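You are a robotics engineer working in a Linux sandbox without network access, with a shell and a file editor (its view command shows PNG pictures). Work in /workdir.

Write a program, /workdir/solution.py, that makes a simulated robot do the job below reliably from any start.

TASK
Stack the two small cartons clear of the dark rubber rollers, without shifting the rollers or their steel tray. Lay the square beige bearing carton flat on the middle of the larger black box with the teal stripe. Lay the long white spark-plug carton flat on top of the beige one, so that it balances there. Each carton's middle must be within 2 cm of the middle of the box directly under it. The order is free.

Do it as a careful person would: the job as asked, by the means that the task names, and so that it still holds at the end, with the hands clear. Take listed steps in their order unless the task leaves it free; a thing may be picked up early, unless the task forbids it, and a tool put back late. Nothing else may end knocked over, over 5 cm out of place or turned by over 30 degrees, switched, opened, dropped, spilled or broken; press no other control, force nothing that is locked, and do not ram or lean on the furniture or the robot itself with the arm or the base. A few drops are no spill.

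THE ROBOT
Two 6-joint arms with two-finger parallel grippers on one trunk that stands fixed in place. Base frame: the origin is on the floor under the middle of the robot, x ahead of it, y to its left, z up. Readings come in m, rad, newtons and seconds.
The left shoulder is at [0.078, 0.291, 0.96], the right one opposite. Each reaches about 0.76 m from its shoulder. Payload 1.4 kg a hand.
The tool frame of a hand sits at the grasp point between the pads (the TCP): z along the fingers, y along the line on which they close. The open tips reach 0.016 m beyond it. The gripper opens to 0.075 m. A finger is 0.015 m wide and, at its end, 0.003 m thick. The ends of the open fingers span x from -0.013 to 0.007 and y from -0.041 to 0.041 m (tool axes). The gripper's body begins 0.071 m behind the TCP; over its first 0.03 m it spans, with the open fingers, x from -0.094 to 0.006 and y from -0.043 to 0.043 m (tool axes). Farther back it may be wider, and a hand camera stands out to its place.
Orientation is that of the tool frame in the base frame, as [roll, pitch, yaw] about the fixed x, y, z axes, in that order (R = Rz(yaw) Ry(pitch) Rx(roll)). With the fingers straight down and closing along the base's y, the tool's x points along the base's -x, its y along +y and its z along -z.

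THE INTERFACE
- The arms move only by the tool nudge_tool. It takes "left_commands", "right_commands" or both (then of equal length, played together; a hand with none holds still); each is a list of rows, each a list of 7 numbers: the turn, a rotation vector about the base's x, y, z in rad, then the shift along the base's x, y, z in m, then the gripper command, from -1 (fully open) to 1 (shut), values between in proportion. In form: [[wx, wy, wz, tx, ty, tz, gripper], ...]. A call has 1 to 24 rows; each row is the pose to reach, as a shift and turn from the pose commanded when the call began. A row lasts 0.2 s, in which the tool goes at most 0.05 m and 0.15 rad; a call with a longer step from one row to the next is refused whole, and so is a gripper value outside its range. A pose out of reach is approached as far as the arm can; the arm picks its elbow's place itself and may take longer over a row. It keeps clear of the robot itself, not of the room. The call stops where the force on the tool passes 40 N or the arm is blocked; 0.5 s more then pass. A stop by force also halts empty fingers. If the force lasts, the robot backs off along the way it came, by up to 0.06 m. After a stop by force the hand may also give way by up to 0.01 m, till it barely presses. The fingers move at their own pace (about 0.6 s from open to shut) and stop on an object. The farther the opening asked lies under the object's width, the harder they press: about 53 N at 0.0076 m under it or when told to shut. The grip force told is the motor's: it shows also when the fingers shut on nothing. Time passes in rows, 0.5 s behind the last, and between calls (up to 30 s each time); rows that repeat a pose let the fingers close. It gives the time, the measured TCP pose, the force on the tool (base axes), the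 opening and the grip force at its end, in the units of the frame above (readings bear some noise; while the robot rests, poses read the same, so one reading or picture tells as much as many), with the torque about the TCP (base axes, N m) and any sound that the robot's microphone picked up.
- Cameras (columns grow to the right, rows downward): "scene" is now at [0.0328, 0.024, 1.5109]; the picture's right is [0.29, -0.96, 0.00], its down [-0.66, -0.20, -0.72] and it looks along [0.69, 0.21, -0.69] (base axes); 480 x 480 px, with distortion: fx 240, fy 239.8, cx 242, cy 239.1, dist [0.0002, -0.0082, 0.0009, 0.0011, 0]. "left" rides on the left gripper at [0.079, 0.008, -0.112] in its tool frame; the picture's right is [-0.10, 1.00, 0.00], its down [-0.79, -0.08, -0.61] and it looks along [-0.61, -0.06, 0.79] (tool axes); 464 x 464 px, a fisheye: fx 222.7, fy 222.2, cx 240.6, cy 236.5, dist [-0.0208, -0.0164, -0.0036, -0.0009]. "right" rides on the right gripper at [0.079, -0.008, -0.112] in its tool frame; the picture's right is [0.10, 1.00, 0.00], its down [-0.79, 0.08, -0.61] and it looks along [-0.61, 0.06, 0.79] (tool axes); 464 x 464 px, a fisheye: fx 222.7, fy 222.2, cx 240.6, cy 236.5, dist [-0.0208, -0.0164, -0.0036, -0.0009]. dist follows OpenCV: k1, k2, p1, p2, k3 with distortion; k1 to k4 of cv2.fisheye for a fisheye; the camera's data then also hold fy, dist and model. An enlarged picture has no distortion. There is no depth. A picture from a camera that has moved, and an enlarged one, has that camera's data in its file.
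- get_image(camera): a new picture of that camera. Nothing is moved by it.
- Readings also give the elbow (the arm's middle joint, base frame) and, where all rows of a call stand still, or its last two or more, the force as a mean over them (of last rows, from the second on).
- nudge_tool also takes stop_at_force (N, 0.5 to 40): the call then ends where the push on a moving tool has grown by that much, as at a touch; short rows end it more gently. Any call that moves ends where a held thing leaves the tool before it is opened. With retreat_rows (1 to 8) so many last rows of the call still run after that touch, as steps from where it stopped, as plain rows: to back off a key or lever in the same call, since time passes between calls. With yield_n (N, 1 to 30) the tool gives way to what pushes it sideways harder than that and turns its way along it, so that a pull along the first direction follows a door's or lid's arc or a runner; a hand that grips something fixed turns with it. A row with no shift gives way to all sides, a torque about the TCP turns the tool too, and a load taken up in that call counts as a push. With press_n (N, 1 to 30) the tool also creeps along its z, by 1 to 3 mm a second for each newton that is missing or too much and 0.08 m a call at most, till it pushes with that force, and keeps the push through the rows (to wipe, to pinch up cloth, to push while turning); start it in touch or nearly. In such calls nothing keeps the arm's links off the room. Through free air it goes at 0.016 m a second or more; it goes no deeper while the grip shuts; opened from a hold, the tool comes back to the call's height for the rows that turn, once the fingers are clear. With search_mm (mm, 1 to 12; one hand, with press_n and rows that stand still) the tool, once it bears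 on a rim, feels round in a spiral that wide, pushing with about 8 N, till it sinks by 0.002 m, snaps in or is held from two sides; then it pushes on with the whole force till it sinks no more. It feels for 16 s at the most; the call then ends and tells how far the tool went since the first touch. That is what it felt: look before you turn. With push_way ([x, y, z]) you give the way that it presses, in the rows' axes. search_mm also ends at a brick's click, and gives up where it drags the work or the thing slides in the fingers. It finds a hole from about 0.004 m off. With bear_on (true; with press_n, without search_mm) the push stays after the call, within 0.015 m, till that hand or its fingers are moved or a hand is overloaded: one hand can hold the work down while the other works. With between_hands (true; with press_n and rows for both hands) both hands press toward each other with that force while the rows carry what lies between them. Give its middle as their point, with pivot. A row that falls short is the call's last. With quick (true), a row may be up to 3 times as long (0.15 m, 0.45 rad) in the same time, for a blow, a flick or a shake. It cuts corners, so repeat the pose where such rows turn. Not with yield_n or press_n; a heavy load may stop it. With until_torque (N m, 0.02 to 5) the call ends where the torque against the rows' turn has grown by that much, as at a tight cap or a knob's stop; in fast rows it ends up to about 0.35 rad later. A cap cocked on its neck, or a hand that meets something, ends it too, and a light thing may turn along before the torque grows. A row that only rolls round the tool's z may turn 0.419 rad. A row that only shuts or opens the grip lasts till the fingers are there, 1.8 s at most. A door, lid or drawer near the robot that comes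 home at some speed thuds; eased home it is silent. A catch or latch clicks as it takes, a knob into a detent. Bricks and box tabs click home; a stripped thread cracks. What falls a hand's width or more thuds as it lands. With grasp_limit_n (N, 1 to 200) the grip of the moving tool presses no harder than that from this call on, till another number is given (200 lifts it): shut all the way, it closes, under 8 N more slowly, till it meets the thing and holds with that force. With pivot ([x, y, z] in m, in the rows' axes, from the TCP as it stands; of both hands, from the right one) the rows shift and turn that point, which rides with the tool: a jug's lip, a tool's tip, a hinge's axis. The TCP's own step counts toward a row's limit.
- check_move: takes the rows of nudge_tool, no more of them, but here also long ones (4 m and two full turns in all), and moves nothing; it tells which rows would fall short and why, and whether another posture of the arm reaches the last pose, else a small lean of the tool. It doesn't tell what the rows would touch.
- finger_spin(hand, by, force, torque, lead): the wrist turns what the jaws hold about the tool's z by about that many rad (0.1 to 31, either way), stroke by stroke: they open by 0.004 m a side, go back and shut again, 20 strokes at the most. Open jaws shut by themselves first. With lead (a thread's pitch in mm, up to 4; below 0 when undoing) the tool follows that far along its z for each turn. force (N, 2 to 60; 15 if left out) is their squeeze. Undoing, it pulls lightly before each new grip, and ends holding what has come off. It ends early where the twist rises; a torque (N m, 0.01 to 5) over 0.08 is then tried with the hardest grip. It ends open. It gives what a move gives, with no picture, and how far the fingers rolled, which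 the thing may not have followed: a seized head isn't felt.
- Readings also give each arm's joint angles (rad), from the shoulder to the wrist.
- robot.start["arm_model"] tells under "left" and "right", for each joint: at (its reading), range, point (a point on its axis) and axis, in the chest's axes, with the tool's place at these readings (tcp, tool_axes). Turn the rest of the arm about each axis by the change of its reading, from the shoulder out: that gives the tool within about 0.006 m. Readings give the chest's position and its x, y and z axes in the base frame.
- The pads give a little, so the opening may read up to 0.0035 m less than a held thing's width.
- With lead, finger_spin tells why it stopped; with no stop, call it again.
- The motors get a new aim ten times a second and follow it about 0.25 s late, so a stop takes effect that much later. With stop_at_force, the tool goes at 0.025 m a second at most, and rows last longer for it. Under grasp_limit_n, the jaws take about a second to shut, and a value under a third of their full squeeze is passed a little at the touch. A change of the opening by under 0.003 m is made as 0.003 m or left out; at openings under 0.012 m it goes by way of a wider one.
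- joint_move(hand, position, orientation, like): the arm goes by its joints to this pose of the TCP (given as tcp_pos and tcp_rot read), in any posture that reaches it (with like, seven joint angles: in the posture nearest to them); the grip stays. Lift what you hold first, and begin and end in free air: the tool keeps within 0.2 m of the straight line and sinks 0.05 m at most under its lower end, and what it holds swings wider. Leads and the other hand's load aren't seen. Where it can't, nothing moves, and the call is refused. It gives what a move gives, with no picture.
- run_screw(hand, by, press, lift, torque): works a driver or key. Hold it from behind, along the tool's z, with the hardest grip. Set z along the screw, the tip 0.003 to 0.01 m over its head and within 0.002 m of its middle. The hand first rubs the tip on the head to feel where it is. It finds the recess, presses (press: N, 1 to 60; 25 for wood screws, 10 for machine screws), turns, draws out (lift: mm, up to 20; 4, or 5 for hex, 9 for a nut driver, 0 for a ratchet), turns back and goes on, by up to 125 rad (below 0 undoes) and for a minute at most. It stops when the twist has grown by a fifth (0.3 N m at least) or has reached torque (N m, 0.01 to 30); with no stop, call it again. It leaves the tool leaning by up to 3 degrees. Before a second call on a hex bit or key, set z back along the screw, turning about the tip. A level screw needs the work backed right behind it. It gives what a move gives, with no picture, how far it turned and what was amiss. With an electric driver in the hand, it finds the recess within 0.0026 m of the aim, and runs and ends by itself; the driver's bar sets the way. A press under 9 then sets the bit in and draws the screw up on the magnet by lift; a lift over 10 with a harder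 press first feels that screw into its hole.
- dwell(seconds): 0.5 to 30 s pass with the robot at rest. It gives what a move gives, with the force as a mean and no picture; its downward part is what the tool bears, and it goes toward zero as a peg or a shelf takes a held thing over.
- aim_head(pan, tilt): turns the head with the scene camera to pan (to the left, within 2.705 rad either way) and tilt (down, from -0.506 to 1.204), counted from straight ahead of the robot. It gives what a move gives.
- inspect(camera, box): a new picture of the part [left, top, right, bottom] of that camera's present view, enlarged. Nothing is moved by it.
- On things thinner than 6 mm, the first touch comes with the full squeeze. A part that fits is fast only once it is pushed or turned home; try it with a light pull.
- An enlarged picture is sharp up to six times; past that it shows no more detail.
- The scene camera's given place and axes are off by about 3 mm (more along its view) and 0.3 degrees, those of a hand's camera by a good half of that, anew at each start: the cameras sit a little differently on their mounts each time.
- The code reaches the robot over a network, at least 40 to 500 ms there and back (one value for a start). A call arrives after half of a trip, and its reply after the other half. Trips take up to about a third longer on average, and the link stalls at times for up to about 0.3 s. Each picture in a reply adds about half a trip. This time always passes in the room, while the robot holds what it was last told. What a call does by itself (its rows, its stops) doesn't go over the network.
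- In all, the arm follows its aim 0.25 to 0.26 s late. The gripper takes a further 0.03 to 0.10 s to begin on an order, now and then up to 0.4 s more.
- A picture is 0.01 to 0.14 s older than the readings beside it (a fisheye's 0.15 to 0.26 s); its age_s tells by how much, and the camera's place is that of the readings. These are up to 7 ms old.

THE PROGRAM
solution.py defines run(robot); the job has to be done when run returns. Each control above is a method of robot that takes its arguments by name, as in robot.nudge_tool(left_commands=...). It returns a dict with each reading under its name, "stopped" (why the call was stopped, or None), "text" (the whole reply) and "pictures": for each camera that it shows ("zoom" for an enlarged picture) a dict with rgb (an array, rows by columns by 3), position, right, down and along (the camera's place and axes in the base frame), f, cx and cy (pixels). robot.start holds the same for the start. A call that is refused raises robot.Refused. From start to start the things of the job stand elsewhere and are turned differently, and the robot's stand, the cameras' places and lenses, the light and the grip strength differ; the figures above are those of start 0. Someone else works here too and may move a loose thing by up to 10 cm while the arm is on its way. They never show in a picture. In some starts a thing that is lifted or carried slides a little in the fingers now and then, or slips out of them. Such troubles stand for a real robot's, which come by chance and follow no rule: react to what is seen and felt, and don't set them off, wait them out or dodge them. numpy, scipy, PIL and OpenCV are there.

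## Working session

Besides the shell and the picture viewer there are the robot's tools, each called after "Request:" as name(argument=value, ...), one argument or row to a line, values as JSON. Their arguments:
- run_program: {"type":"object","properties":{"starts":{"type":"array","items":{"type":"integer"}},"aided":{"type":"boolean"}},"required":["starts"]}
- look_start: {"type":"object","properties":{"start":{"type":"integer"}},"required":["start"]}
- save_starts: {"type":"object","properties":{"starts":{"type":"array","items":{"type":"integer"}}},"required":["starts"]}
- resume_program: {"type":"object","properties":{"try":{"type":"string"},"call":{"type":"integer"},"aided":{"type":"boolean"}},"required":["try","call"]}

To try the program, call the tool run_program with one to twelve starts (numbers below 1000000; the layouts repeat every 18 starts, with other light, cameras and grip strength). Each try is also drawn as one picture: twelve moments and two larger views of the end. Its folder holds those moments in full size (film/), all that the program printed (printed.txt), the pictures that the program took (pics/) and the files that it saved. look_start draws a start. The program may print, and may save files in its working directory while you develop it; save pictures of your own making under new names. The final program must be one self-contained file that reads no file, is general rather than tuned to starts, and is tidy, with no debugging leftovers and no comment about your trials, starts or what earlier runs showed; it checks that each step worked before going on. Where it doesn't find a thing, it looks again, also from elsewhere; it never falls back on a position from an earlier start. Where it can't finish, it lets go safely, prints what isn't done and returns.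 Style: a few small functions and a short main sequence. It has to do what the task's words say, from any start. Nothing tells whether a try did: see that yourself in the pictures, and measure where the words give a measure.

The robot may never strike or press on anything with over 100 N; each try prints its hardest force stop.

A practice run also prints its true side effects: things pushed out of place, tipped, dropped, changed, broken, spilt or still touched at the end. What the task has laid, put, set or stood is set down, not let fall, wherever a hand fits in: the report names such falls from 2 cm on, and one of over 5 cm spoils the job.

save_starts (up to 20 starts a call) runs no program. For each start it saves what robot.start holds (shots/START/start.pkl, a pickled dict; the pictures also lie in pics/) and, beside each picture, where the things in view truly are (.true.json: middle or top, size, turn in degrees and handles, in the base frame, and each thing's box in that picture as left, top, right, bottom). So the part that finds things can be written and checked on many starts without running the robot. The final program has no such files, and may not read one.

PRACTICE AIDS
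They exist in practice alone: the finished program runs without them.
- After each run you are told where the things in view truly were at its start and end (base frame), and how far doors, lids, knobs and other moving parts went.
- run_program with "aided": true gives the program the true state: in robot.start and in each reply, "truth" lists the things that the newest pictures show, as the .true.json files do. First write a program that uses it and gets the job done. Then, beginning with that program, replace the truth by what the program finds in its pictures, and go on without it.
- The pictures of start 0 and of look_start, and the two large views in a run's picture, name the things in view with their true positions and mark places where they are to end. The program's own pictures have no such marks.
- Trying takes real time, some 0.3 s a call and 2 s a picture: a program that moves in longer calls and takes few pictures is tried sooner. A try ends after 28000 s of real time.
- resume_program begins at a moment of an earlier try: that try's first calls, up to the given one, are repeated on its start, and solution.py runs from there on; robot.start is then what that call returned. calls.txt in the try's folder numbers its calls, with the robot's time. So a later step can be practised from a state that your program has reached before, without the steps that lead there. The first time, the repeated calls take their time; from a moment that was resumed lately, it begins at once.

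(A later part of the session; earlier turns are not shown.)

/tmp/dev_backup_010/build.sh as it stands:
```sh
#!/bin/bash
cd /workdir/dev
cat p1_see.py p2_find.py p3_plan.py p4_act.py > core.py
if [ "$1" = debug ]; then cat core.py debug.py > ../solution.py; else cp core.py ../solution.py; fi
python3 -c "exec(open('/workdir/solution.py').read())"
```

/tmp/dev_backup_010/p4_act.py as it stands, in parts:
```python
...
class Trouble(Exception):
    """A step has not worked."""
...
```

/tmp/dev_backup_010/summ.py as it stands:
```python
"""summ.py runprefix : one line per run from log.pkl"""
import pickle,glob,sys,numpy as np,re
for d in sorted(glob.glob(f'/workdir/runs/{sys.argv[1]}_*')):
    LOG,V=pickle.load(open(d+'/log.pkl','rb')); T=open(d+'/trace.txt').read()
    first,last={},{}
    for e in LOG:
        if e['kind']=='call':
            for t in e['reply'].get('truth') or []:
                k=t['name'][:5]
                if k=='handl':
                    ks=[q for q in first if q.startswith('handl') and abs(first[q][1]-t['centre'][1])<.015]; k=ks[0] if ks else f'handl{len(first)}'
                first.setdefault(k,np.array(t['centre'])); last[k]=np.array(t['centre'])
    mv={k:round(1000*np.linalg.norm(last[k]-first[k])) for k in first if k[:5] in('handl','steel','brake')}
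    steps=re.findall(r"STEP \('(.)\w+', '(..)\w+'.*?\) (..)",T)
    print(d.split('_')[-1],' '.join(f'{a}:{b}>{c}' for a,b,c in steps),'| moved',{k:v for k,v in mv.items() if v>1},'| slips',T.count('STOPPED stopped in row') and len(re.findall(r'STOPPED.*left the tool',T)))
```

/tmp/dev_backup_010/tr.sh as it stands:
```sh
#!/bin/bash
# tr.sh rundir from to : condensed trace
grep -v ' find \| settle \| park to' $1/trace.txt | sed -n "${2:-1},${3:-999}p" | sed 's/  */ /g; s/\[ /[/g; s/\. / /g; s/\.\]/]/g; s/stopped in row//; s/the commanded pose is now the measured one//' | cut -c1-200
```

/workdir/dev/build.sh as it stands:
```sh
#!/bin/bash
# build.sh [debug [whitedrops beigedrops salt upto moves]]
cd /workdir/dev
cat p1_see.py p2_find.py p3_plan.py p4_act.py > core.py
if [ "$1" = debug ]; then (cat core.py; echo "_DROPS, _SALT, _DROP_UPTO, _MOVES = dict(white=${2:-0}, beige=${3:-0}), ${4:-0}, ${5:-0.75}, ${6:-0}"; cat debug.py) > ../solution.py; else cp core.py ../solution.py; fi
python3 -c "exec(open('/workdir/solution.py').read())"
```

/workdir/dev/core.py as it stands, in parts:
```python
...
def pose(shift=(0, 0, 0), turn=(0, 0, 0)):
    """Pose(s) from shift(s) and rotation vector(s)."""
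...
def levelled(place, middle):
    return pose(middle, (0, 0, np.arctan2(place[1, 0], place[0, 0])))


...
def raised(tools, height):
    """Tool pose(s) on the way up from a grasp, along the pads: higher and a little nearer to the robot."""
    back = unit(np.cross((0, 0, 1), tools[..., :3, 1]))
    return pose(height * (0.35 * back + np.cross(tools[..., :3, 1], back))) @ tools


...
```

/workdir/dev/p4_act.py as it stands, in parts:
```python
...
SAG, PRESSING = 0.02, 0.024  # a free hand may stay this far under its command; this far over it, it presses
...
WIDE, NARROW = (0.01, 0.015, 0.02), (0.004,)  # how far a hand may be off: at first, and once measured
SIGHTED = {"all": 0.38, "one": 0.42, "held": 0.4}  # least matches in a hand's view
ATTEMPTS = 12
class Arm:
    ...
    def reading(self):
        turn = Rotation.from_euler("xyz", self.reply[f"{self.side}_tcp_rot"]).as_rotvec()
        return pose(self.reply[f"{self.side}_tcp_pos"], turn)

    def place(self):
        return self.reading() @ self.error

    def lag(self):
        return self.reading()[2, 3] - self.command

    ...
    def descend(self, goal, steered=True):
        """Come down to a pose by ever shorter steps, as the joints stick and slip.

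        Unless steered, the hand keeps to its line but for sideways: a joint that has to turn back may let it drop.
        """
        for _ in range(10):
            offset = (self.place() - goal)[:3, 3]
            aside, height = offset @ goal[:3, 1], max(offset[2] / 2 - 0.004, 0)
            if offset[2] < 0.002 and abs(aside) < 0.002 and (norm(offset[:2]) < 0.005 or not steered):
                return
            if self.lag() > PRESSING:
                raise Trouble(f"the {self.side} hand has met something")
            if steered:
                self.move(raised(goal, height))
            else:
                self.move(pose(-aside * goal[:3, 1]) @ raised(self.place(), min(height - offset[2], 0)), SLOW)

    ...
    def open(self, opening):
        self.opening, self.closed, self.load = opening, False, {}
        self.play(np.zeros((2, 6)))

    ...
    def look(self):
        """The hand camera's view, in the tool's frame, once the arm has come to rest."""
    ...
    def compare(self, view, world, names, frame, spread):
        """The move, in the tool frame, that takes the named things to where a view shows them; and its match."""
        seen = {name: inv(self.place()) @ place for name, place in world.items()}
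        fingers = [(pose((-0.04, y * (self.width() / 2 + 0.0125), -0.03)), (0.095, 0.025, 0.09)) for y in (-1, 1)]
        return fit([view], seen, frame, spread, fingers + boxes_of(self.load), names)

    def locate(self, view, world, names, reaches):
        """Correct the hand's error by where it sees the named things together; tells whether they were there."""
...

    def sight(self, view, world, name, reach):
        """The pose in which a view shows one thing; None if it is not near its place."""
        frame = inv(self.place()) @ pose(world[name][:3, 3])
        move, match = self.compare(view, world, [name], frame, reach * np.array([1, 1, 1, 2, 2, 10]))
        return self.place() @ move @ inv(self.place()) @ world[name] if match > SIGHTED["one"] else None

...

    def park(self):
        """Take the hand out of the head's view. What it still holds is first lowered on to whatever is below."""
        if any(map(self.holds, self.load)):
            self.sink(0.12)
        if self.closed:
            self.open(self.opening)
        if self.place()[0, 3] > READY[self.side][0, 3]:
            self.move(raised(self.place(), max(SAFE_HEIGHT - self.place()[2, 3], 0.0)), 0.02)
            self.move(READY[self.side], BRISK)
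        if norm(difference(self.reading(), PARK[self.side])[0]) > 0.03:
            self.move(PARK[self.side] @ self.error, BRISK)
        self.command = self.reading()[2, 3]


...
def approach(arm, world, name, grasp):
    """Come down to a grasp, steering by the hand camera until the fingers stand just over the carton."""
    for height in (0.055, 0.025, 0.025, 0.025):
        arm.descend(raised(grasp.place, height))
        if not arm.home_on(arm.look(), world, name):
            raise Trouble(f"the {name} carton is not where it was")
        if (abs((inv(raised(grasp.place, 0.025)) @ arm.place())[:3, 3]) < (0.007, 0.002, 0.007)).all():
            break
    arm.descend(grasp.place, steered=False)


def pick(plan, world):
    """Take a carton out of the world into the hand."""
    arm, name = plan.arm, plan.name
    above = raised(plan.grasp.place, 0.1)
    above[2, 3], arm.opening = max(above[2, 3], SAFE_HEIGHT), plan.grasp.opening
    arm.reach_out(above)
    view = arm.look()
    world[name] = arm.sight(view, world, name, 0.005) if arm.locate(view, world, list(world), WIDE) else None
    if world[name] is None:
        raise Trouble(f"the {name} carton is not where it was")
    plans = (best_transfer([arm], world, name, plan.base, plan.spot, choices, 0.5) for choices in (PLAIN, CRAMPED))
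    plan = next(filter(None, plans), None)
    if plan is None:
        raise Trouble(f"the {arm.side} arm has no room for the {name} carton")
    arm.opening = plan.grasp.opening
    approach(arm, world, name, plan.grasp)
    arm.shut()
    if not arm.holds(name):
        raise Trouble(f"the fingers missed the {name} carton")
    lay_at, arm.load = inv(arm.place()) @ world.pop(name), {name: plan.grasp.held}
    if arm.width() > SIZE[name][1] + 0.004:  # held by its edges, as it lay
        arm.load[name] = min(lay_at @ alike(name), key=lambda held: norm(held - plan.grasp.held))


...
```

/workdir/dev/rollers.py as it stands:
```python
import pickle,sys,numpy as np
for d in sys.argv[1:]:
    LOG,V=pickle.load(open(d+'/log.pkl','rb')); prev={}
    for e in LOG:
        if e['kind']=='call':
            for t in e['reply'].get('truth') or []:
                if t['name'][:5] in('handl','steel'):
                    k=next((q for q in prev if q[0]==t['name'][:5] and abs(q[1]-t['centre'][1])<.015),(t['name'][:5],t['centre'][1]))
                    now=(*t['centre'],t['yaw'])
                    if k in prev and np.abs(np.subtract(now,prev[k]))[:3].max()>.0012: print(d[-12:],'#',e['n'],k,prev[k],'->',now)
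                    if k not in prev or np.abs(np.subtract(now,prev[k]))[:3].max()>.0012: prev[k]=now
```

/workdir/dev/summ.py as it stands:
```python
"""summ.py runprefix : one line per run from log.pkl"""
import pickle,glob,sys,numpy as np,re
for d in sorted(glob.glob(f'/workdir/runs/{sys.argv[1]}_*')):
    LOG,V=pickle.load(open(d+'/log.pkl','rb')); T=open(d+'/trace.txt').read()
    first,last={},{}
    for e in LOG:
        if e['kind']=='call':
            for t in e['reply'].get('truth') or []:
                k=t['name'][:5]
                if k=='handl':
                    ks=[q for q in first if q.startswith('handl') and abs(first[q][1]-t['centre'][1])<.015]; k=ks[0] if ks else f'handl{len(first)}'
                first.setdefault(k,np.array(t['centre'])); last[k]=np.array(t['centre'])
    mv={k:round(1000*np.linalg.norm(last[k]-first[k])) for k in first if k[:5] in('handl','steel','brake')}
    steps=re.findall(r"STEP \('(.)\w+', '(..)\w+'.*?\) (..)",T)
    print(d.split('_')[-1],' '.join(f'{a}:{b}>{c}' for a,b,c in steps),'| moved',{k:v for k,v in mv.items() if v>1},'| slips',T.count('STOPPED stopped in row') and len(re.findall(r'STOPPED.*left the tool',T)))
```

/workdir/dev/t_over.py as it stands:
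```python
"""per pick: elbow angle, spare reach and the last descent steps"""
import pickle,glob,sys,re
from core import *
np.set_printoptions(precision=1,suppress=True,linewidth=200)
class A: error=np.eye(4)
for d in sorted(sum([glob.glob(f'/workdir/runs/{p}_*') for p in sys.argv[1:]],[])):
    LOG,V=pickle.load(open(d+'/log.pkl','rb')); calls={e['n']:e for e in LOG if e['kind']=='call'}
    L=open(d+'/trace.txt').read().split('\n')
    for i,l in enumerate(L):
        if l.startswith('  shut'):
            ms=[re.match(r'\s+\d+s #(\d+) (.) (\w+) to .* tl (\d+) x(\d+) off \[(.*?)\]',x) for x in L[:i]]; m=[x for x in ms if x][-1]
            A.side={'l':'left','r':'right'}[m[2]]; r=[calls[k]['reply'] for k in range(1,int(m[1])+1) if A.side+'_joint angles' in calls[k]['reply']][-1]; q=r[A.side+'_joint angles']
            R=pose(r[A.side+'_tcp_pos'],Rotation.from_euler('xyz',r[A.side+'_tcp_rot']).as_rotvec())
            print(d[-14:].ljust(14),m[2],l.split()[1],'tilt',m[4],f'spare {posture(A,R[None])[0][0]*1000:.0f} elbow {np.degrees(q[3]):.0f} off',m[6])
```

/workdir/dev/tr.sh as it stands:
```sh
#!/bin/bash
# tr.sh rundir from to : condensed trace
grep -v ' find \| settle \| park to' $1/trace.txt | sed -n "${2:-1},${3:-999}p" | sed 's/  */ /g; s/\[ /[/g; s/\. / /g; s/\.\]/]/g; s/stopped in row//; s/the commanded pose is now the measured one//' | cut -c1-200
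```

View /tmp/m.png

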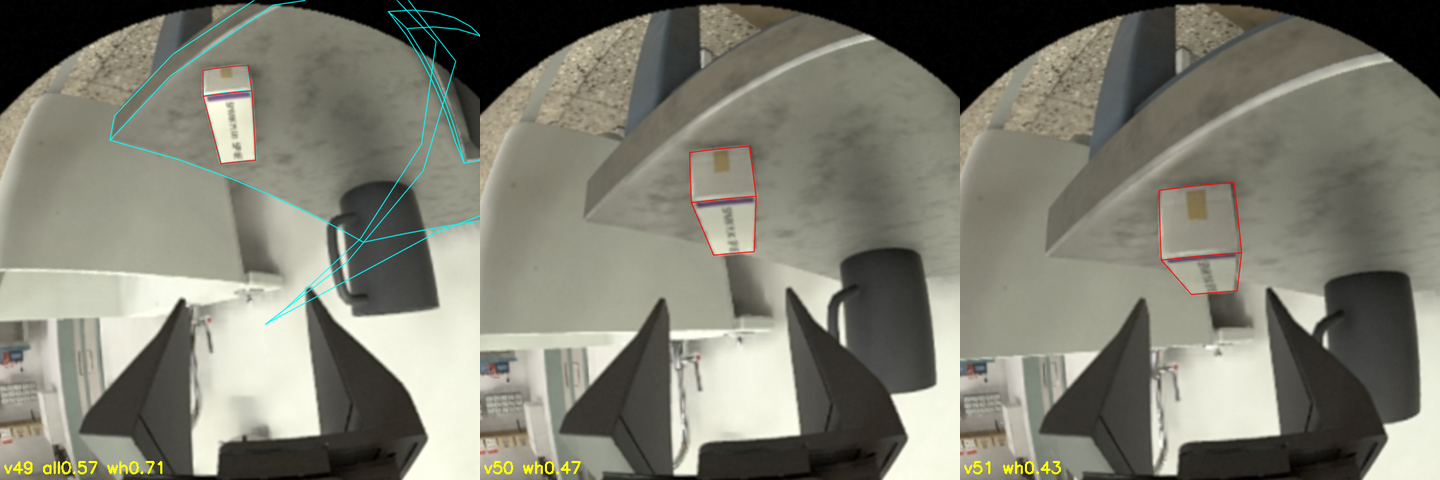

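```bash
cd /workdir/dev && python3 - <<'EOF'
s=open('p4_act.py').read()
a=s.index('    def sight(self'); b=s.index('    def park(self):')
s=s[:a]+'''    def sight(self, view, world, name, spread, limit):
        """The pose in which a view shows one thing; None if that is not within the limit of its place."""
        frame = inv(self.place()) @ levelled(self.place(), world[name][:3, 3])
        move, match = self.compare(view, world, [name], frame, spread)
        seen = self.place() @ move @ inv(self.place()) @ world[name]
        return seen if match > SIGHTED["one"] and norm((seen - world[name])[:3, 3]) < limit else None

    def home_on(self, view, world, name):
        """Correct the hand's error by one thing, if it is there. That gives a shift, but too little to tell a turn."""
        seen = self.sight(view, world, name, FROM_CLOSE, 0.009)
        if seen is not None:
            self.error = inv(self.reading()) @ pose((world[name] - seen)[:3, 3]) @ self.place()
        return seen is not None

'''+s[b:]
s=s.replace('''SIGHTED = {"all": 0.38, "one": 0.42, "held": 0.4}''','''FROM_ABOVE = (0.012, 0.012, 0.005, 0.01, 0.01, 0.05)  # spreads for one thing, with x along the hand's heading
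FROM_CLOSE = (0.0015, 0.003, 0.003, 0.006, 0.006, 0.03)
SIGHTED = {"all": 0.38, "one": 0.35, "held": 0.4}''')
s=s.replace('''    world[name] = arm.sight(view, world, name, 0.005) if arm.locate(view, world, list(world), WIDE) else None
    if world[name] is None:
        raise Trouble(f"the {name} carton is not where it was")
''','''    if not arm.locate(view, world, list(world), WIDE):
        raise Trouble(f"the {arm.side} hand does not see the table as it was")
    world[name] = arm.sight(view, world, name, FROM_ABOVE, 0.015)
    if world[name] is None:
        raise Trouble(f"the {name} carton is not where it was")
''')
s=s.replace('if self.lag() > PRESSING:','if not -2 * SAG < self.lag() < PRESSING:')
open('p4_act.py','w').write(s)
EOF
./build.sh debug 1 0 7 0.9 0
```

```text
(no output)
```

Request:
run_program(
  starts=[5,2,12,6,10,9],
  aided=true,
)

```text
start 5: the program ran to its end; ended at 240 s after 163 calls; force stops 0; side effects: none; picture: runs/019_start5/film.png
truly, at the start (base frame, m): bearing box middle [0.643, -0.022, 0.842], turned 0.0 degrees; brake shoe box middle [0.658, 0.155, 0.82], turned 85.0 degrees; spark plug box middle [0.537, -0.04, 0.85], turned 0.0 degrees; handlebar grip middle [0.57, -0.077, 0.819], turned 0.0 degrees; blast air valve middle [0.338, 0.43, 0.935], turned to -0.0 degrees (shut 0.0, open 90.0); handlebar grip middle [0.57, -0.04, 0.819], turned 0.0 degrees; steel parts tray middle [0.57, -0.04, 0.812], turned 0.0 degrees; handlebar grip middle [0.57, -0.003, 0.819], turned 0.0 degrees; filter press door middle [0.724, 0.087, 0.934], turned to 0.0 degrees (shut 0.0, open 110.0); filter press key middle [0.726, 0.09, 1.13], slid to -0.0 (shut 0.0, open 0.004)
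truly, at the end (base frame, m): bearing box middle [0.66, 0.161, 0.85], turned -9.0 degrees; brake shoe box middle [0.658, 0.159, 0.82], turned 85.0 degrees; spark plug box middle [0.658, 0.164, 0.874], turned -23.0 degrees; blast air valve middle [0.338, 0.43, 0.935], turned to -0.0 degrees (shut 0.0, open 90.0)
truly, parts that move: blast air valve turns from 0 (shut) to 90 (open) degrees: -0 at the start, -0 to -0 on the way, -0 at the end; filter press door turns from 0 (shut) to 110 (open) degrees: 0 at the start, 0 to 0 on the way, -0 at the end; filter press key slides from 0 (shut) to 4 (open) mm: -0 at the start, -0 to -0 on the way, -0 at the end; filter press ram slides from 0 (shut) to 155 (open) mm: 0 at the start, 0 to 0 on the way, 0 at the end; waste oil bucket handle turns from 93 (shut) to -93 (open) degrees: 93 at the start, 93 to 93 on the way, 93 at the end
Looking again: the white carton is no longer in the hand.
Both cartons are stacked on the black box.

start 2: the program ran to its end; ended at 232 s after 149 calls; force stops 0; side effects: none; picture: runs/019_start2/film.png
truly, at the start (base frame, m): bearing box middle [0.643, -0.072, 0.842], turned 0.0 degrees; brake shoe box middle [0.596, 0.163, 0.82], turned 75.0 degrees; spark plug box middle [0.537, -0.09, 0.85], turned 0.0 degrees; blast air valve middle [0.338, 0.38, 0.935], turned to -0.0 degrees (shut 0.0, open 90.0); handlebar grip middle [0.57, -0.053, 0.819], turned 0.0 degrees; handlebar grip middle [0.57, -0.09, 0.819], turned 0.0 degrees; steel parts tray middle [0.57, -0.09, 0.812], turned 0.0 degrees; handlebar grip middle [0.57, -0.127, 0.819], turned 0.0 degrees; filter press door middle [0.724, 0.037, 0.934], turned to 0.0 degrees (shut 0.0, open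 110.0)
truly, at the end (base frame, m): bearing box middle [0.592, 0.163, 0.85], turned 41.0 degrees; brake shoe box middle [0.596, 0.163, 0.82], turned 75.0 degrees; spark plug box middle [0.594, 0.161, 0.874], turned 31.0 degrees; handlebar grip middle [0.57, -0.127, 0.819], turned 0.0 degrees
truly, parts that move: blast air valve turns from 0 (shut) to 90 (open) degrees: -0 at the start, -0 to -0 on the way, -0 at the end; filter press door turns from 0 (shut) to 110 (open) degrees: 0 at the start, 0 to 0 on the way, 0 at the end; filter press key slides from 0 (shut) to 4 (open) mm: -0 at the start, -0 to -0 on the way, -0 at the end; filter press ram slides from 0 (shut) to 155 (open) mm: 0 at the start, 0 to 0 on the way, 0 at the end; waste oil bucket handle turns from 93 (shut) to -93 (open) degrees: 93 at the start, 93 to 93 on the way, 93 at the end
Looking again: the white carton is no longer in the hand.
Both cartons are stacked on the black box.

start 12: the program ran to its end; ended at 353 s after 222 calls; force stops 0; side effects: none; picture: runs/019_start12/film.png
truly, at the start (base frame, m): bearing box middle [0.643, 0.028, 0.842], turned 0.0 degrees; brake shoe box middle [0.557, 0.194, 0.82], turned -2.0 degrees; spark plug box middle [0.537, 0.01, 0.85], turned 0.0 degrees; blast air valve middle [0.338, 0.48, 0.935], turned to -0.0 degrees (shut 0.0, open 90.0); handlebar grip middle [0.57, 0.047, 0.819], turned 0.0 degrees; handlebar grip middle [0.57, 0.01, 0.819], turned 0.0 degrees; handlebar grip middle [0.57, -0.027, 0.819], turned 0.0 degrees; steel parts tray middle [0.57, 0.01, 0.812], turned 0.0 degrees; filter press door middle [0.724, 0.137, 0.934], turned to 0.0 degrees (shut 0.0, open 110.0)
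truly, at the end (base frame, m): bearing box middle [0.558, 0.193, 0.85], turned -10.0 degrees; brake shoe box middle [0.557, 0.194, 0.82], turned -2.0 degrees; spark plug box middle [0.558, 0.194, 0.874], turned -10.0 degrees; blast air valve middle [0.338, 0.48, 0.935], turned to -0.0 degrees (shut 0.0, open 90.0)
truly, parts that move: blast air valve turns from 0 (shut) to 90 (open) degrees: -0 at the start, -0 to -0 on the way, -0 at the end; filter press door turns from 0 (shut) to 110 (open) degrees: 0 at the start, 0 to 0 on the way, 0 at the end; filter press key slides from 0 (shut) to 4 (open) mm: -0 at the start, -0 to -0 on the way, -0 at the end; filter press ram slides from 0 (shut) to 155 (open) mm: 0 at the start, 0 to 0 on the way, 0 at the end; waste oil bucket handle turns from 93 (shut) to -93 (open) degrees: 93 at the start, 93 to 93 on the way, 93 at the end
Looking again: the white carton is no longer in the hand.
Looking again: the left arm was stopped in row 5 (left hand): the held thing left the tool; the commanded pose is now the measured one.
Looking again: the left arm was stopped in row 6 (left hand): the held thing left the tool; the commanded pose is now the measured one.
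Both cartons are stacked on the black box.

start 6: the program ran to its end; ended at 288 s after 195 calls; force stops 0; side effects: none; picture: runs/019_start6/film.png
truly, at the start (base frame, m): bearing box middle [0.693, -0.072, 0.842], turned 0.0 degrees; brake shoe box middle [0.626, 0.066, 0.82], turned -91.0 degrees; spark plug box middle [0.587, -0.09, 0.85], turned 0.0 degrees; blast air valve middle [0.388, 0.38, 0.935], turned to -0.0 degrees (shut 0.0, open 90.0); handlebar grip middle [0.62, -0.127, 0.819], turned 0.0 degrees; handlebar grip middle [0.62, -0.09, 0.819], turned 0.0 degrees; steel parts tray middle [0.62, -0.09, 0.812], turned 0.0 degrees; handlebar grip middle [0.62, -0.053, 0.819], turned 0.0 degrees
truly, at the end (base frame, m): bearing box middle [0.622, 0.063, 0.85], turned 19.0 degrees; brake shoe box middle [0.626, 0.066, 0.82], turned -91.0 degrees; spark plug box middle [0.622, 0.064, 0.874], turned 30.0 degrees; blast air valve middle [0.388, 0.38, 0.935], turned to -0.0 degrees (shut 0.0, open 90.0)
truly, parts that move: blast air valve turns from 0 (shut) to 90 (open) degrees: -0 at the start, -0 to -0 on the way, -0 at the end; filter press door turns from 0 (shut) to 110 (open) degrees: 0 at the start, 0 to 0 on the way, 0 at the end; filter press key slides from 0 (shut) to 4 (open) mm: -0 at the start, -0 to -0 on the way, -0 at the end; filter press ram slides from 0 (shut) to 155 (open) mm: 0 at the start, 0 to 0 on the way, 0 at the end; waste oil bucket handle turns from 93 (shut) to -93 (open) degrees: 93 at the start, 93 to 93 on the way, 93 at the end
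Looking again: the white carton is no longer in the hand.
Both cartons are stacked on the black box.

start 10: the program ran to its end; ended at 315 s after 196 calls; force stops 0; side effects: none; picture: runs/019_start10/film.png
truly, at the start (base frame, m): bearing box middle [0.643, -0.022, 0.842], turned 0.0 degrees; brake shoe box middle [0.582, 0.179, 0.82], turned -22.0 degrees; spark plug box middle [0.537, -0.04, 0.85], turned 0.0 degrees; blast air valve middle [0.338, 0.43, 0.935], turned to -0.0 degrees (shut 0.0, open 90.0); handlebar grip middle [0.57, -0.077, 0.819], turned 0.0 degrees; handlebar grip middle [0.57, -0.04, 0.819], turned 0.0 degrees; steel parts tray middle [0.57, -0.04, 0.812], turned 0.0 degrees; handlebar grip middle [0.57, -0.003, 0.819], turned 0.0 degrees; filter press door middle [0.724, 0.087, 0.934], turned to 0.0 degrees (shut 0.0, open 110.0)
truly, at the end (base frame, m): bearing box middle [0.587, 0.18, 0.85], turned -10.0 degrees; brake shoe box middle [0.582, 0.179, 0.82], turned -22.0 degrees; spark plug box middle [0.583, 0.181, 0.874], turned 10.0 degrees
truly, parts that move: blast air valve turns from 0 (shut) to 90 (open) degrees: -0 at the start, -0 to -0 on the way, -0 at the end; filter press door turns from 0 (shut) to 110 (open) degrees: 0 at the start, 0 to 0 on the way, 0 at the end; filter press key slides from 0 (shut) to 4 (open) mm: -0 at the start, -0 to -0 on the way, -0 at the end; filter press ram slides from 0 (shut) to 155 (open) mm: 0 at the start, 0 to 0 on the way, 0 at the end; waste oil bucket handle turns from 93 (shut) to -93 (open) degrees: 93 at the start, 93 to 93 on the way, 93 at the end
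Looking again: the white carton is no longer in the hand.
Looking again: the left arm was stopped in row 5 (left hand): the held thing left the tool; the commanded pose is now the measured one.
Both cartons are stacked on the black box.

start 9: the program ran to its end; ended at 351 s after 218 calls; force stops 0; side effects: none; picture: runs/019_start9/film.png
truly, at the start (base frame, m): bearing box middle [0.643, -0.072, 0.842], turned 0.0 degrees; brake shoe box middle [0.636, 0.122, 0.82], turned -171.0 degrees; spark plug box middle [0.537, -0.09, 0.85], turned 0.0 degrees; blast air valve middle [0.338, 0.38, 0.935], turned to -0.0 degrees (shut 0.0, open 90.0); handlebar grip middle [0.57, -0.127, 0.819], turned 0.0 degrees; handlebar grip middle [0.57, -0.09, 0.819], turned 0.0 degrees; steel parts tray middle [0.57, -0.09, 0.812], turned 0.0 degrees; handlebar grip middle [0.57, -0.053, 0.819], turned 0.0 degrees; filter press door middle [0.724, 0.037, 0.934], turned to 0.0 degrees (shut 0.0, open 110.0)
truly, at the end (base frame, m): bearing box middle [0.636, 0.12, 0.85], turned 50.0 degrees; brake shoe box middle [0.636, 0.122, 0.82], turned -171.0 degrees; spark plug box middle [0.636, 0.121, 0.874], turned 10.0 degrees; handlebar grip middle [0.57, -0.127, 0.819], turned 0.0 degrees
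truly, parts that move: blast air valve turns from 0 (shut) to 90 (open) degrees: -0 at the start, -0 to -0 on the way, -0 at the end; filter press door turns from 0 (shut) to 110 (open) degrees: 0 at the start, 0 to 0 on the way, 0 at the end; filter press key slides from 0 (shut) to 4 (open) mm: -0 at the start, -0 to -0 on the way, -0 at the end; filter press ram slides from 0 (shut) to 155 (open) mm: 0 at the start, 0 to 0 on the way, 0 at the end; waste oil bucket handle turns from 93 (shut) to -93 (open) degrees: 93 at the start, 93 to 93 on the way, 93 at the end
Looking again: the right hand has met something.
Looking again: the white carton is no longer in the hand.
Both cartons are stacked on the black box.
```

```bash
cd /workdir/dev && python3 summ.py 019; python3 rollers.py ../runs/019_*; ./tr.sh ../runs/019_start9 1 22 | cut -c1-170; python3 t_over.py 018 019 | awk '{print $1,$2,$3,$7,$11,$12,$13}' | column -c 200; ./tr.sh ../runs/019_start5 | grep -v 'locate all\|check_hold' | grep -B7 -A2 'brake \[658 159' | head -40 | cut -c1-170
```

```text
start10 l:be>bl l:wh>be l:wh>be l:wh>be | moved {'handl5': 5} | slips 1
start12 l:be>bl l:wh>be l:wh>be l:wh>be l:wh>be | moved {} | slips 2
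start2 r:be>bl l:wh>be l:wh>be | moved {'handl5': 2} | slips 0
start5 l:be>bl l:wh>be l:wh>be | moved {'brake': 4} | slips 0
start6 r:wh>ta r:be>bl r:wh>be r:wh>be | moved {} | slips 0
start9 r:be>bl r:be>bl l:wh>be l:wh>be | moved {'handl7': 5} | slips 0
/019_start10 # 125 ('handl', -0.04) (0.57, -0.04, 0.819, 0.0) -> (0.57, -0.042, 0.819, 0.0)
/019_start10 # 165 ('handl', -0.04) (0.57, -0.042, 0.819, 0.0) -> (0.571, -0.045, 0.819, 0.0)
s/019_start2 # 76 ('handl', -0.09) (0.57, -0.09, 0.819, 0.0) -> (0.57, -0.092, 0.819, -1.0)
s/019_start9 # 186 ('handl', -0.053) (0.57, -0.053, 0.819, 0.0) -> (0.568, -0.048, 0.819, -2.0)
MOVES {}
 truth beari [643 -72 842] 0/20 brake [636 122 820] -171/0 spark [537 -90 850] 0/0
 stack False beige 0.00 white 0.51 loose 0.82
WORLD black [639.6 123.8 820 ] tray [573.4 -89.7 812.5] beige [647.2 -71.3 840.7] [179 -19 1] white [539 -88.9 850 ] [179 0 0]
STEP ('right', 'beige', array([639.6, 123.8, 840 ])) black cost 2.2 open 75 rel [-174 0 0] left err [0 0 0] [0 0 0] right err [0 0 0] [0 0 0]
 12s #6 r pick to [330 -170 1000] hd 14 tl 29 x1 off [-3.5 -1.1 -1.2] 0.7 lag -1 w 75.0 F [-1.8 -2.9 -2.2]
 14s #7 r pick to [579.6 -87.4 960 ] hd 5 tl 38 x1 off [0.8 0.4 5.8] 0.9 lag 5 w 75.0 F [-6.4 -2.6 -1.8]
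 truth beari [643 -72 842] 0/20 brake [636 122 820] -171/0 spark [537 -90 850] 0/0
 v2 locate all 0.54 d [0.6 -8.9 12.3] [-0.7 4.4 -0.5]
 v2 sight beige 0.66 d [1.4 0.7 1.3] [0 -0.3 -1.4]
 18s #10 r approach to [607.2 -76.6 938.4] hd 4 tl 41 x1 off [2.6 1.2 5.8] 1.2 lag 11 w 75.0 F [4.7 2.7 4.1]
 20s #11 r approach to [612.7 -75.9 922.8] hd 4 tl 41 x1 off [-1.8 -0.1 -3.7] 0.8 lag 7 w 75.0 F [-1.9 -1 1 ]
 21s #12 r approach to [617 -75.4 910.2] hd 4 tl 41 x1 off [-0 0.3 0.3] 0.1 lag 7 w 75.0 F [-0.8 0.4 1 ]
 truth beari [643 -72 842] 0/20 brake [636 122 820] -171/0 spark [537 -90 850] 0/0
 v3 sight beige 0.70 d [-0.9 -1.4 2.4] [0 -0.3 0.5]
 23s #15 r approach to [624.2 -74.5 889.6] hd 4 tl 41 x1 off [-0.2 -0 0.4] 0.1 lag 7 w 75.0 F [1.7 0.4 1 ]
 24s #16 r approach to [627.3 -74.1 880.7] hd 4 tl 41 x1 off [0.2 -1.3 1.1] 0.2 lag 8 w 75.0 F [-0.4 0.1 1.5]
 26s #17 r approach to [627.8 -74.1 879.4] hd 4 tl 41 x1 off [0.4 -0.8 -0.3] 0.1 lag 8 w 75.0 F [-2 -0.1 1.4]
 truth beari [643 -72 842] 0/20 brake [636 122 820] -171/0 spark [537 -90 850] 0/0
 v4 sight beige 0.67 d [-2.6 -2 -0.4] [-0 -0.1 1.6]
 28s #20 r approach to [627.8 -74.1 879.4] hd 4 tl 41 x1 off [-0.9 -0.9 -12.9] 1.4 lag -5 w 75.0 F [9 3.6 -0.8]
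 truth beari [643 -72 842] 0/20 brake [636 122 820] -171/0 spark [537 -90 850] 0/0
 truth beari [660 158 850] -9/0 brake [658 155 820] 85/0 spark [645 105 854] -7/90
 v31 sight white 0.61 d [-0.2 -0.3 0.4] [-0 0 0.6]
 203s #135 l approach to [640.1 99.1 867.9] hd -5 tl 57 x1 off [0.7 -0.2 4.1] 0.1 lag 8 w 57.3 F [-1.5 0.9 1.5]
 205s #136 l approach to [644.8 102.1 861.7] hd -5 tl 57 x1 off [-0.7 0.5 -1.1] 0.2 lag 7 w 57.3 F [-2.6 1.4 1.6]
 206s #137 l approach to [645 103.7 858.8] hd -5 tl 57 x1 off [0.1 -0.1 -1.5] 0.3 lag 6 w 57.3 F [-2.7 0.7 1.7]
 shut 0.0369 12.5
 211s #139 l carry to [632.2 85.3 912.4] hd -6 tl 57 x1 off [-3.2 6.8 -23.5] 2.4 lag -19 w 36.9 F [-0.2 1.1 -1.9]
 truth beari [660 161 850] -9/0 brake [658 159 820] 85/0 spark [629 96 886] -9/91
 214s #142 l carry to [634.4 117.6 905.7] hd -12 tl 56 x1 off [0.6 -2.8 3.8] 0.7 lag -15 w 36.9 F [6.8 -3 -0.3]
 truth beari [660 161 850] -9/0 brake [658 159 820] 85/0 spark [631 115 903] -14/85
 218s #145 l carry to [639.6 150.9 921.5] hd -18 tl 56 x1 off [-0.7 -1.1 0.5] 0.5 lag -14 w 36.9 F [4.3 -2.2 -1.1]
 truth beari [660 161 850] -9/0 brake [658 159 820] 85/0 spark [632 152 916] -22/80
 v34 sight beige 0.55 d [-2 -0.6 0.6] [0.1 -0.1 -0.4]
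 221s #148 l lay to [652.6 160.1 907.2] hd -18 tl 56 x1 off [-0.7 -0.1 12.2] 1.3 lag -2 w 36.9 F [0.1 -1 0.7]
 222s #149 l lay to [653.1 160.3 906.1] hd -18 tl 56 x1 off [-1.3 0.6 -1.5] 0.3 lag -4 w 36.9 F [-6.5 2.2 -0.3]
 223s #150 l lay to [655.3 161.3 901.3] hd -18 tl 56 x1 off [-0.9 -1 -0.7] 0.3 lag -4 w 36.9 F [-6 1.2 -1 ]
 truth beari [660 161 850] -9/0 brake [658 159 820] 85/0 spark [657 163 895] -23/80
 v35 sight beige 0.47 d [-2 -0.1 -0.1] [0.1 -0.2 -1.6]
 226s #153 l lay to [654.3 160.8 891.9] hd -19 tl 56 x1 off [4.1 0.4 6.9] 1.0 lag 3 w 36.9 F [1.3 0.3 1.5]
 227s #154 l lay to [655 161.1 890.6] hd -19 tl 56 x1 off [-0.1 -0.1 -0 ] 0.3 lag 3 w 36.9 F [-4.4 0.4 -0.9]
 STOPPED  2 (left hand): the force on the tool changed by as much as was asked; the commanded pose now lies on the row's line, as far along as the tool got
 sink [-0.8 0 -3.2] F [-4.4 0.4 -0.9] [-0.3 -0.4 -0.3]
 231s #157 l lay to [632.2 151.8 934.3] hd -19 tl 56 x1 off [6 1.9 -4.4] 0.5 lag -5 w 55.8 F [5.2 -0.2 -1.2]
 truth beari [660 161 850] -9/0 brake [658 159 820] 85/0 spark [658 164 874] -23/90
 stack True beige 0.45 white 0.62 loose 0.66
WORLD black [657 160 820] tray [570.6 -37 812.5] white [654.5 164.4 874 ] [158 0 0] beige [658 161.5 850 ] [83 0 0]bash: column: command not found
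```

```bash
cd /workdir/dev && ./tr.sh ../runs/019_start9 20 34 | cut -c1-170; python3 t_over.py 018 019 | awk '{printf "%s %s %.0f sp%s (%s %s %s) | ", substr($1,length($1)-5),$2,$3*1000,$7,$11,$12,$13} END{print ""}' | fold -w 200; ./tr.sh ../runs/019_start9 | grep -B14 -A4 '#18[5-7] ' | grep -v truth | cut -c1-150 | tail -22
```

```text
 v4 sight beige 0.67 d [-2.6 -2 -0.4] [-0 -0.1 1.6]
 28s #20 r approach to [627.8 -74.1 879.4] hd 4 tl 41 x1 off [-0.9 -0.9 -12.9] 1.4 lag -5 w 75.0 F [9 3.6 -0.8]
 truth beari [643 -72 842] 0/20 brake [636 122 820] -171/0 spark [537 -90 850] 0/0
 v5 sight beige 0.64 d [-0.9 -1.4 2.7] [0.2 -0 -0.2]
 31s #24 r approach to [627.8 -74.1 879.4] hd 4 tl 41 x1 off [1.9 -0.4 1.4] 0.6 lag -7 w 75.0 F [2.9 1 -0.4]
 truth beari [643 -72 842] 0/20 brake [636 122 820] -171/0 spark [537 -90 850] 0/0
 v6 sight beige 0.65 d [-3.2 -2.1 -0.4] [0 -0 1.4]
 36s #27 r approach to [632.4 -73.4 863.8] hd 4 tl 41 x1 off [2.5 1.5 13.1] 1.7 lag 7 w 75.0 F [-4.2 -2.5 0.7]
 38s #28 r approach to [640.3 -72.7 861.6] hd 4 tl 43 x1 off [8.4 5.4 26.3] 4.2 lag 34 w 75.0 F [-3.5 -1.2 5.6]
PRINT Looking again: the right hand has met something.
 truth beari [643 -72 842] 0/20 brake [636 122 820] -171/0 spark [537 -90 850] 0/0
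 stack False beige 0.00 white 0.51 loose 0.82
 53s #35 l hand_views to [330 130 1000] hd -14 tl 29 x1 off [-3.9 2.2 -1.7] 1.1 lag -2 w 75.0 F [-4.2 3.1 -2.8]
 56s #36 l hand_views to [497.2 16.7 960 ] hd -14 tl 28 x1 off [1 -1.6 5.4] 0.8 lag 4 w 75.0 F [-10.7 6.7 -4.8]
 truth beari [643 -72 842] 0/20 brake [636 122 820] -171/0 spark [537 -90 850] 0/0
start1 l 55 sp28 (-1. -0.2 -0.3) | start1 l 27 sp43 (-1.6 1.1 -0.1) | start1 l 27 sp28 (1.8 -1.8 -3.1) | tart11 r 56 sp8 (0.3 -0.2 0.9) | tart11 r 27 sp126 (-0.3 -0.3 -0.1) | tart15 r 55 sp13 (-1.1 -0
.6 0.5) | tart15 r 55 sp258 (0.6 0. -0.3) | tart15 r 27 sp156 (-0.1 -0.3 -1.1) | tart16 r 28 sp61 (0.5 -0.4 0.7) | tart16 r 55 sp12 (1.5 -0.1 0.5) | tart16 r 27 sp139 (-0.4 0.7 -0.2) | start4 l 56 sp1
5 (0.8 0.4 0.3) | start4 l 27 sp32 (-0.6 0.7 -1.7) | tart10 l 55 sp25 (1.1 -0.3 -1.2) | tart10 l 28 sp41 (-0.1 1. -1.9) | tart10 l 34 sp35 (-0.5 0.2 -0.2) | tart10 l 32 sp51 (0.8 -1.2 0.9) | tart12 l 
56 sp29 (0.5 -0.4 0.5) | tart12 l 28 sp39 (0.7 0.4 -0.1) | tart12 l 28 sp30 (-2.1 0.4 -3.9) | tart12 l 28 sp53 (-0.2 0.6 -0.) | tart12 l 27 sp102 (-0.1 0.7 -1.1) | start2 r 55 sp17 (0. 0.4 1.4) | star
t2 l 28 sp33 (-1. 0.7 -2.4) | start2 l 38 sp32 (-1.2 -0.4 -0.3) | start5 l 56 sp11 (-0.5 -0. 0.2) | start5 l 27 sp54 (-1.5 0.8 -2.2) | start5 l 37 sp50 (0.1 -0.1 -1.5) | start6 r 28 sp50 (0. -0.2 1.1)
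 | start6 r 55 sp12 (0.5 -0. 0.) | start6 r 28 sp218 (1.2 0.1 0.3) | start6 r 28 sp118 (-0.5 -0.5 -1.5) | start9 r 59 sp18 (-1.5 -0.3 -2.9) | start9 l 28 sp31 (-0. 0.5 0.2) | start9 l 38 sp30 (0.3 0.8
 -0.8) | 
 v34 sight white 0.72 d [-0.6 0.1 -0.7] [-0.2 0.1 0.5]
 294s #173 l approach to [498.7 -69.9 934.6] hd -1 tl 41 x1 off [-1 -2.4 -0.1] 0.3 lag 3 w 59.4 F [-9.2 10.1 -2.2]
 296s #174 l approach to [503.9 -70 919.8] hd -1 tl 41 x1 off [-2.2 -0.7 0.2] 0.4 lag 3 w 59.4 F [-3.4 3.1 -1.4]
 297s #175 l approach to [506.3 -70.1 913.1] hd -1 tl 41 x1 off [1.1 -0.1 4.8] 0.6 lag 8 w 59.4 F [-1.9 0.3 2.6]
 298s #176 l approach to [506.3 -70.1 913.1] hd -1 tl 41 x1 off [0.7 0.1 -2 ] 0.3 lag 6 w 59.4 F [-2.1 1.2 0.7]
 v35 sight white 0.63 d [-1.7 -2.6 -0.2] [0.1 -0.1 0.5]
 300s #179 l approach to [513.2 -70.3 893.2] hd -1 tl 41 x1 off [1.6 0.5 2.6] 0.3 lag 8 w 59.4 F [-0.5 0.5 1.7]
 301s #180 l approach to [515.9 -70.4 885.5] hd -1 tl 41 x1 off [-0.1 -0.7 -0.5] 0.3 lag 8 w 59.4 F [-4.9 5.4 0.4]
 v36 sight white 0.59 d [-0.1 0.5 -0.8] [0 -0 0.3]
 306s #183 l approach to [522.1 -70.6 868 ] hd -1 tl 41 x1 off [-1.2 -0.6 0.8] 0.2 lag 9 w 59.4 F [0.6 -0.8 1.3]
 307s #184 l approach to [524.2 -70.6 859.4] hd -1 tl 41 x1 off [0.3 0.8 -0.8] 0.3 lag 8 w 59.4 F [-2.7 2.6 1.3]
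 shut 0.0382 12.6
 312s #186 l carry to [516.9 -70.6 909.8] hd -1 tl 41 x1 off [-2.8 6 -24 ] 2.6 lag -17 w 38.2 F [1.1 -0.3 -3.1]
 v37 check_hold white 0.55 d [1.8 1 -1.8] [-0.6 -0 0.4]
 v37 locate all 0.48 d [-1.3 -1.5 -4.4] [0.2 0.1 -0.2]
 316s #189 l carry to [544.4 -23.1 893.8] hd 2 tl 42 x1 off [-2.8 -2.9 3.4] 0.4 lag -14 w 38.2 F [3.3 -2.9 -1.3]
```

```bash
cd /workdir/dev && python3 - <<'EOF'
s=open('p4_act.py').read()
a=s.index('    for height in (0.055, 0.025, 0.025, 0.025):'); b=s.index('    arm.descend(grasp.place, steered=False)')
s=s[:a]+'''    for looks, height in enumerate((0.055, 0.025, 0.025, 0.025)):
        arm.descend(raised(grasp.place, height), steered=looks < 2)
        if not arm.home_on(arm.look(), world, name):
            raise Trouble(f"the {name} carton is not where it was")
        if looks and abs((inv(grasp.place) @ arm.place())[1, 3]) < 0.002:
            break
'''+s[b:]
open('p4_act.py','w').write(s)
EOF
./build.sh debug 0 1 3 0.8 0
```

```text
(no output)
```

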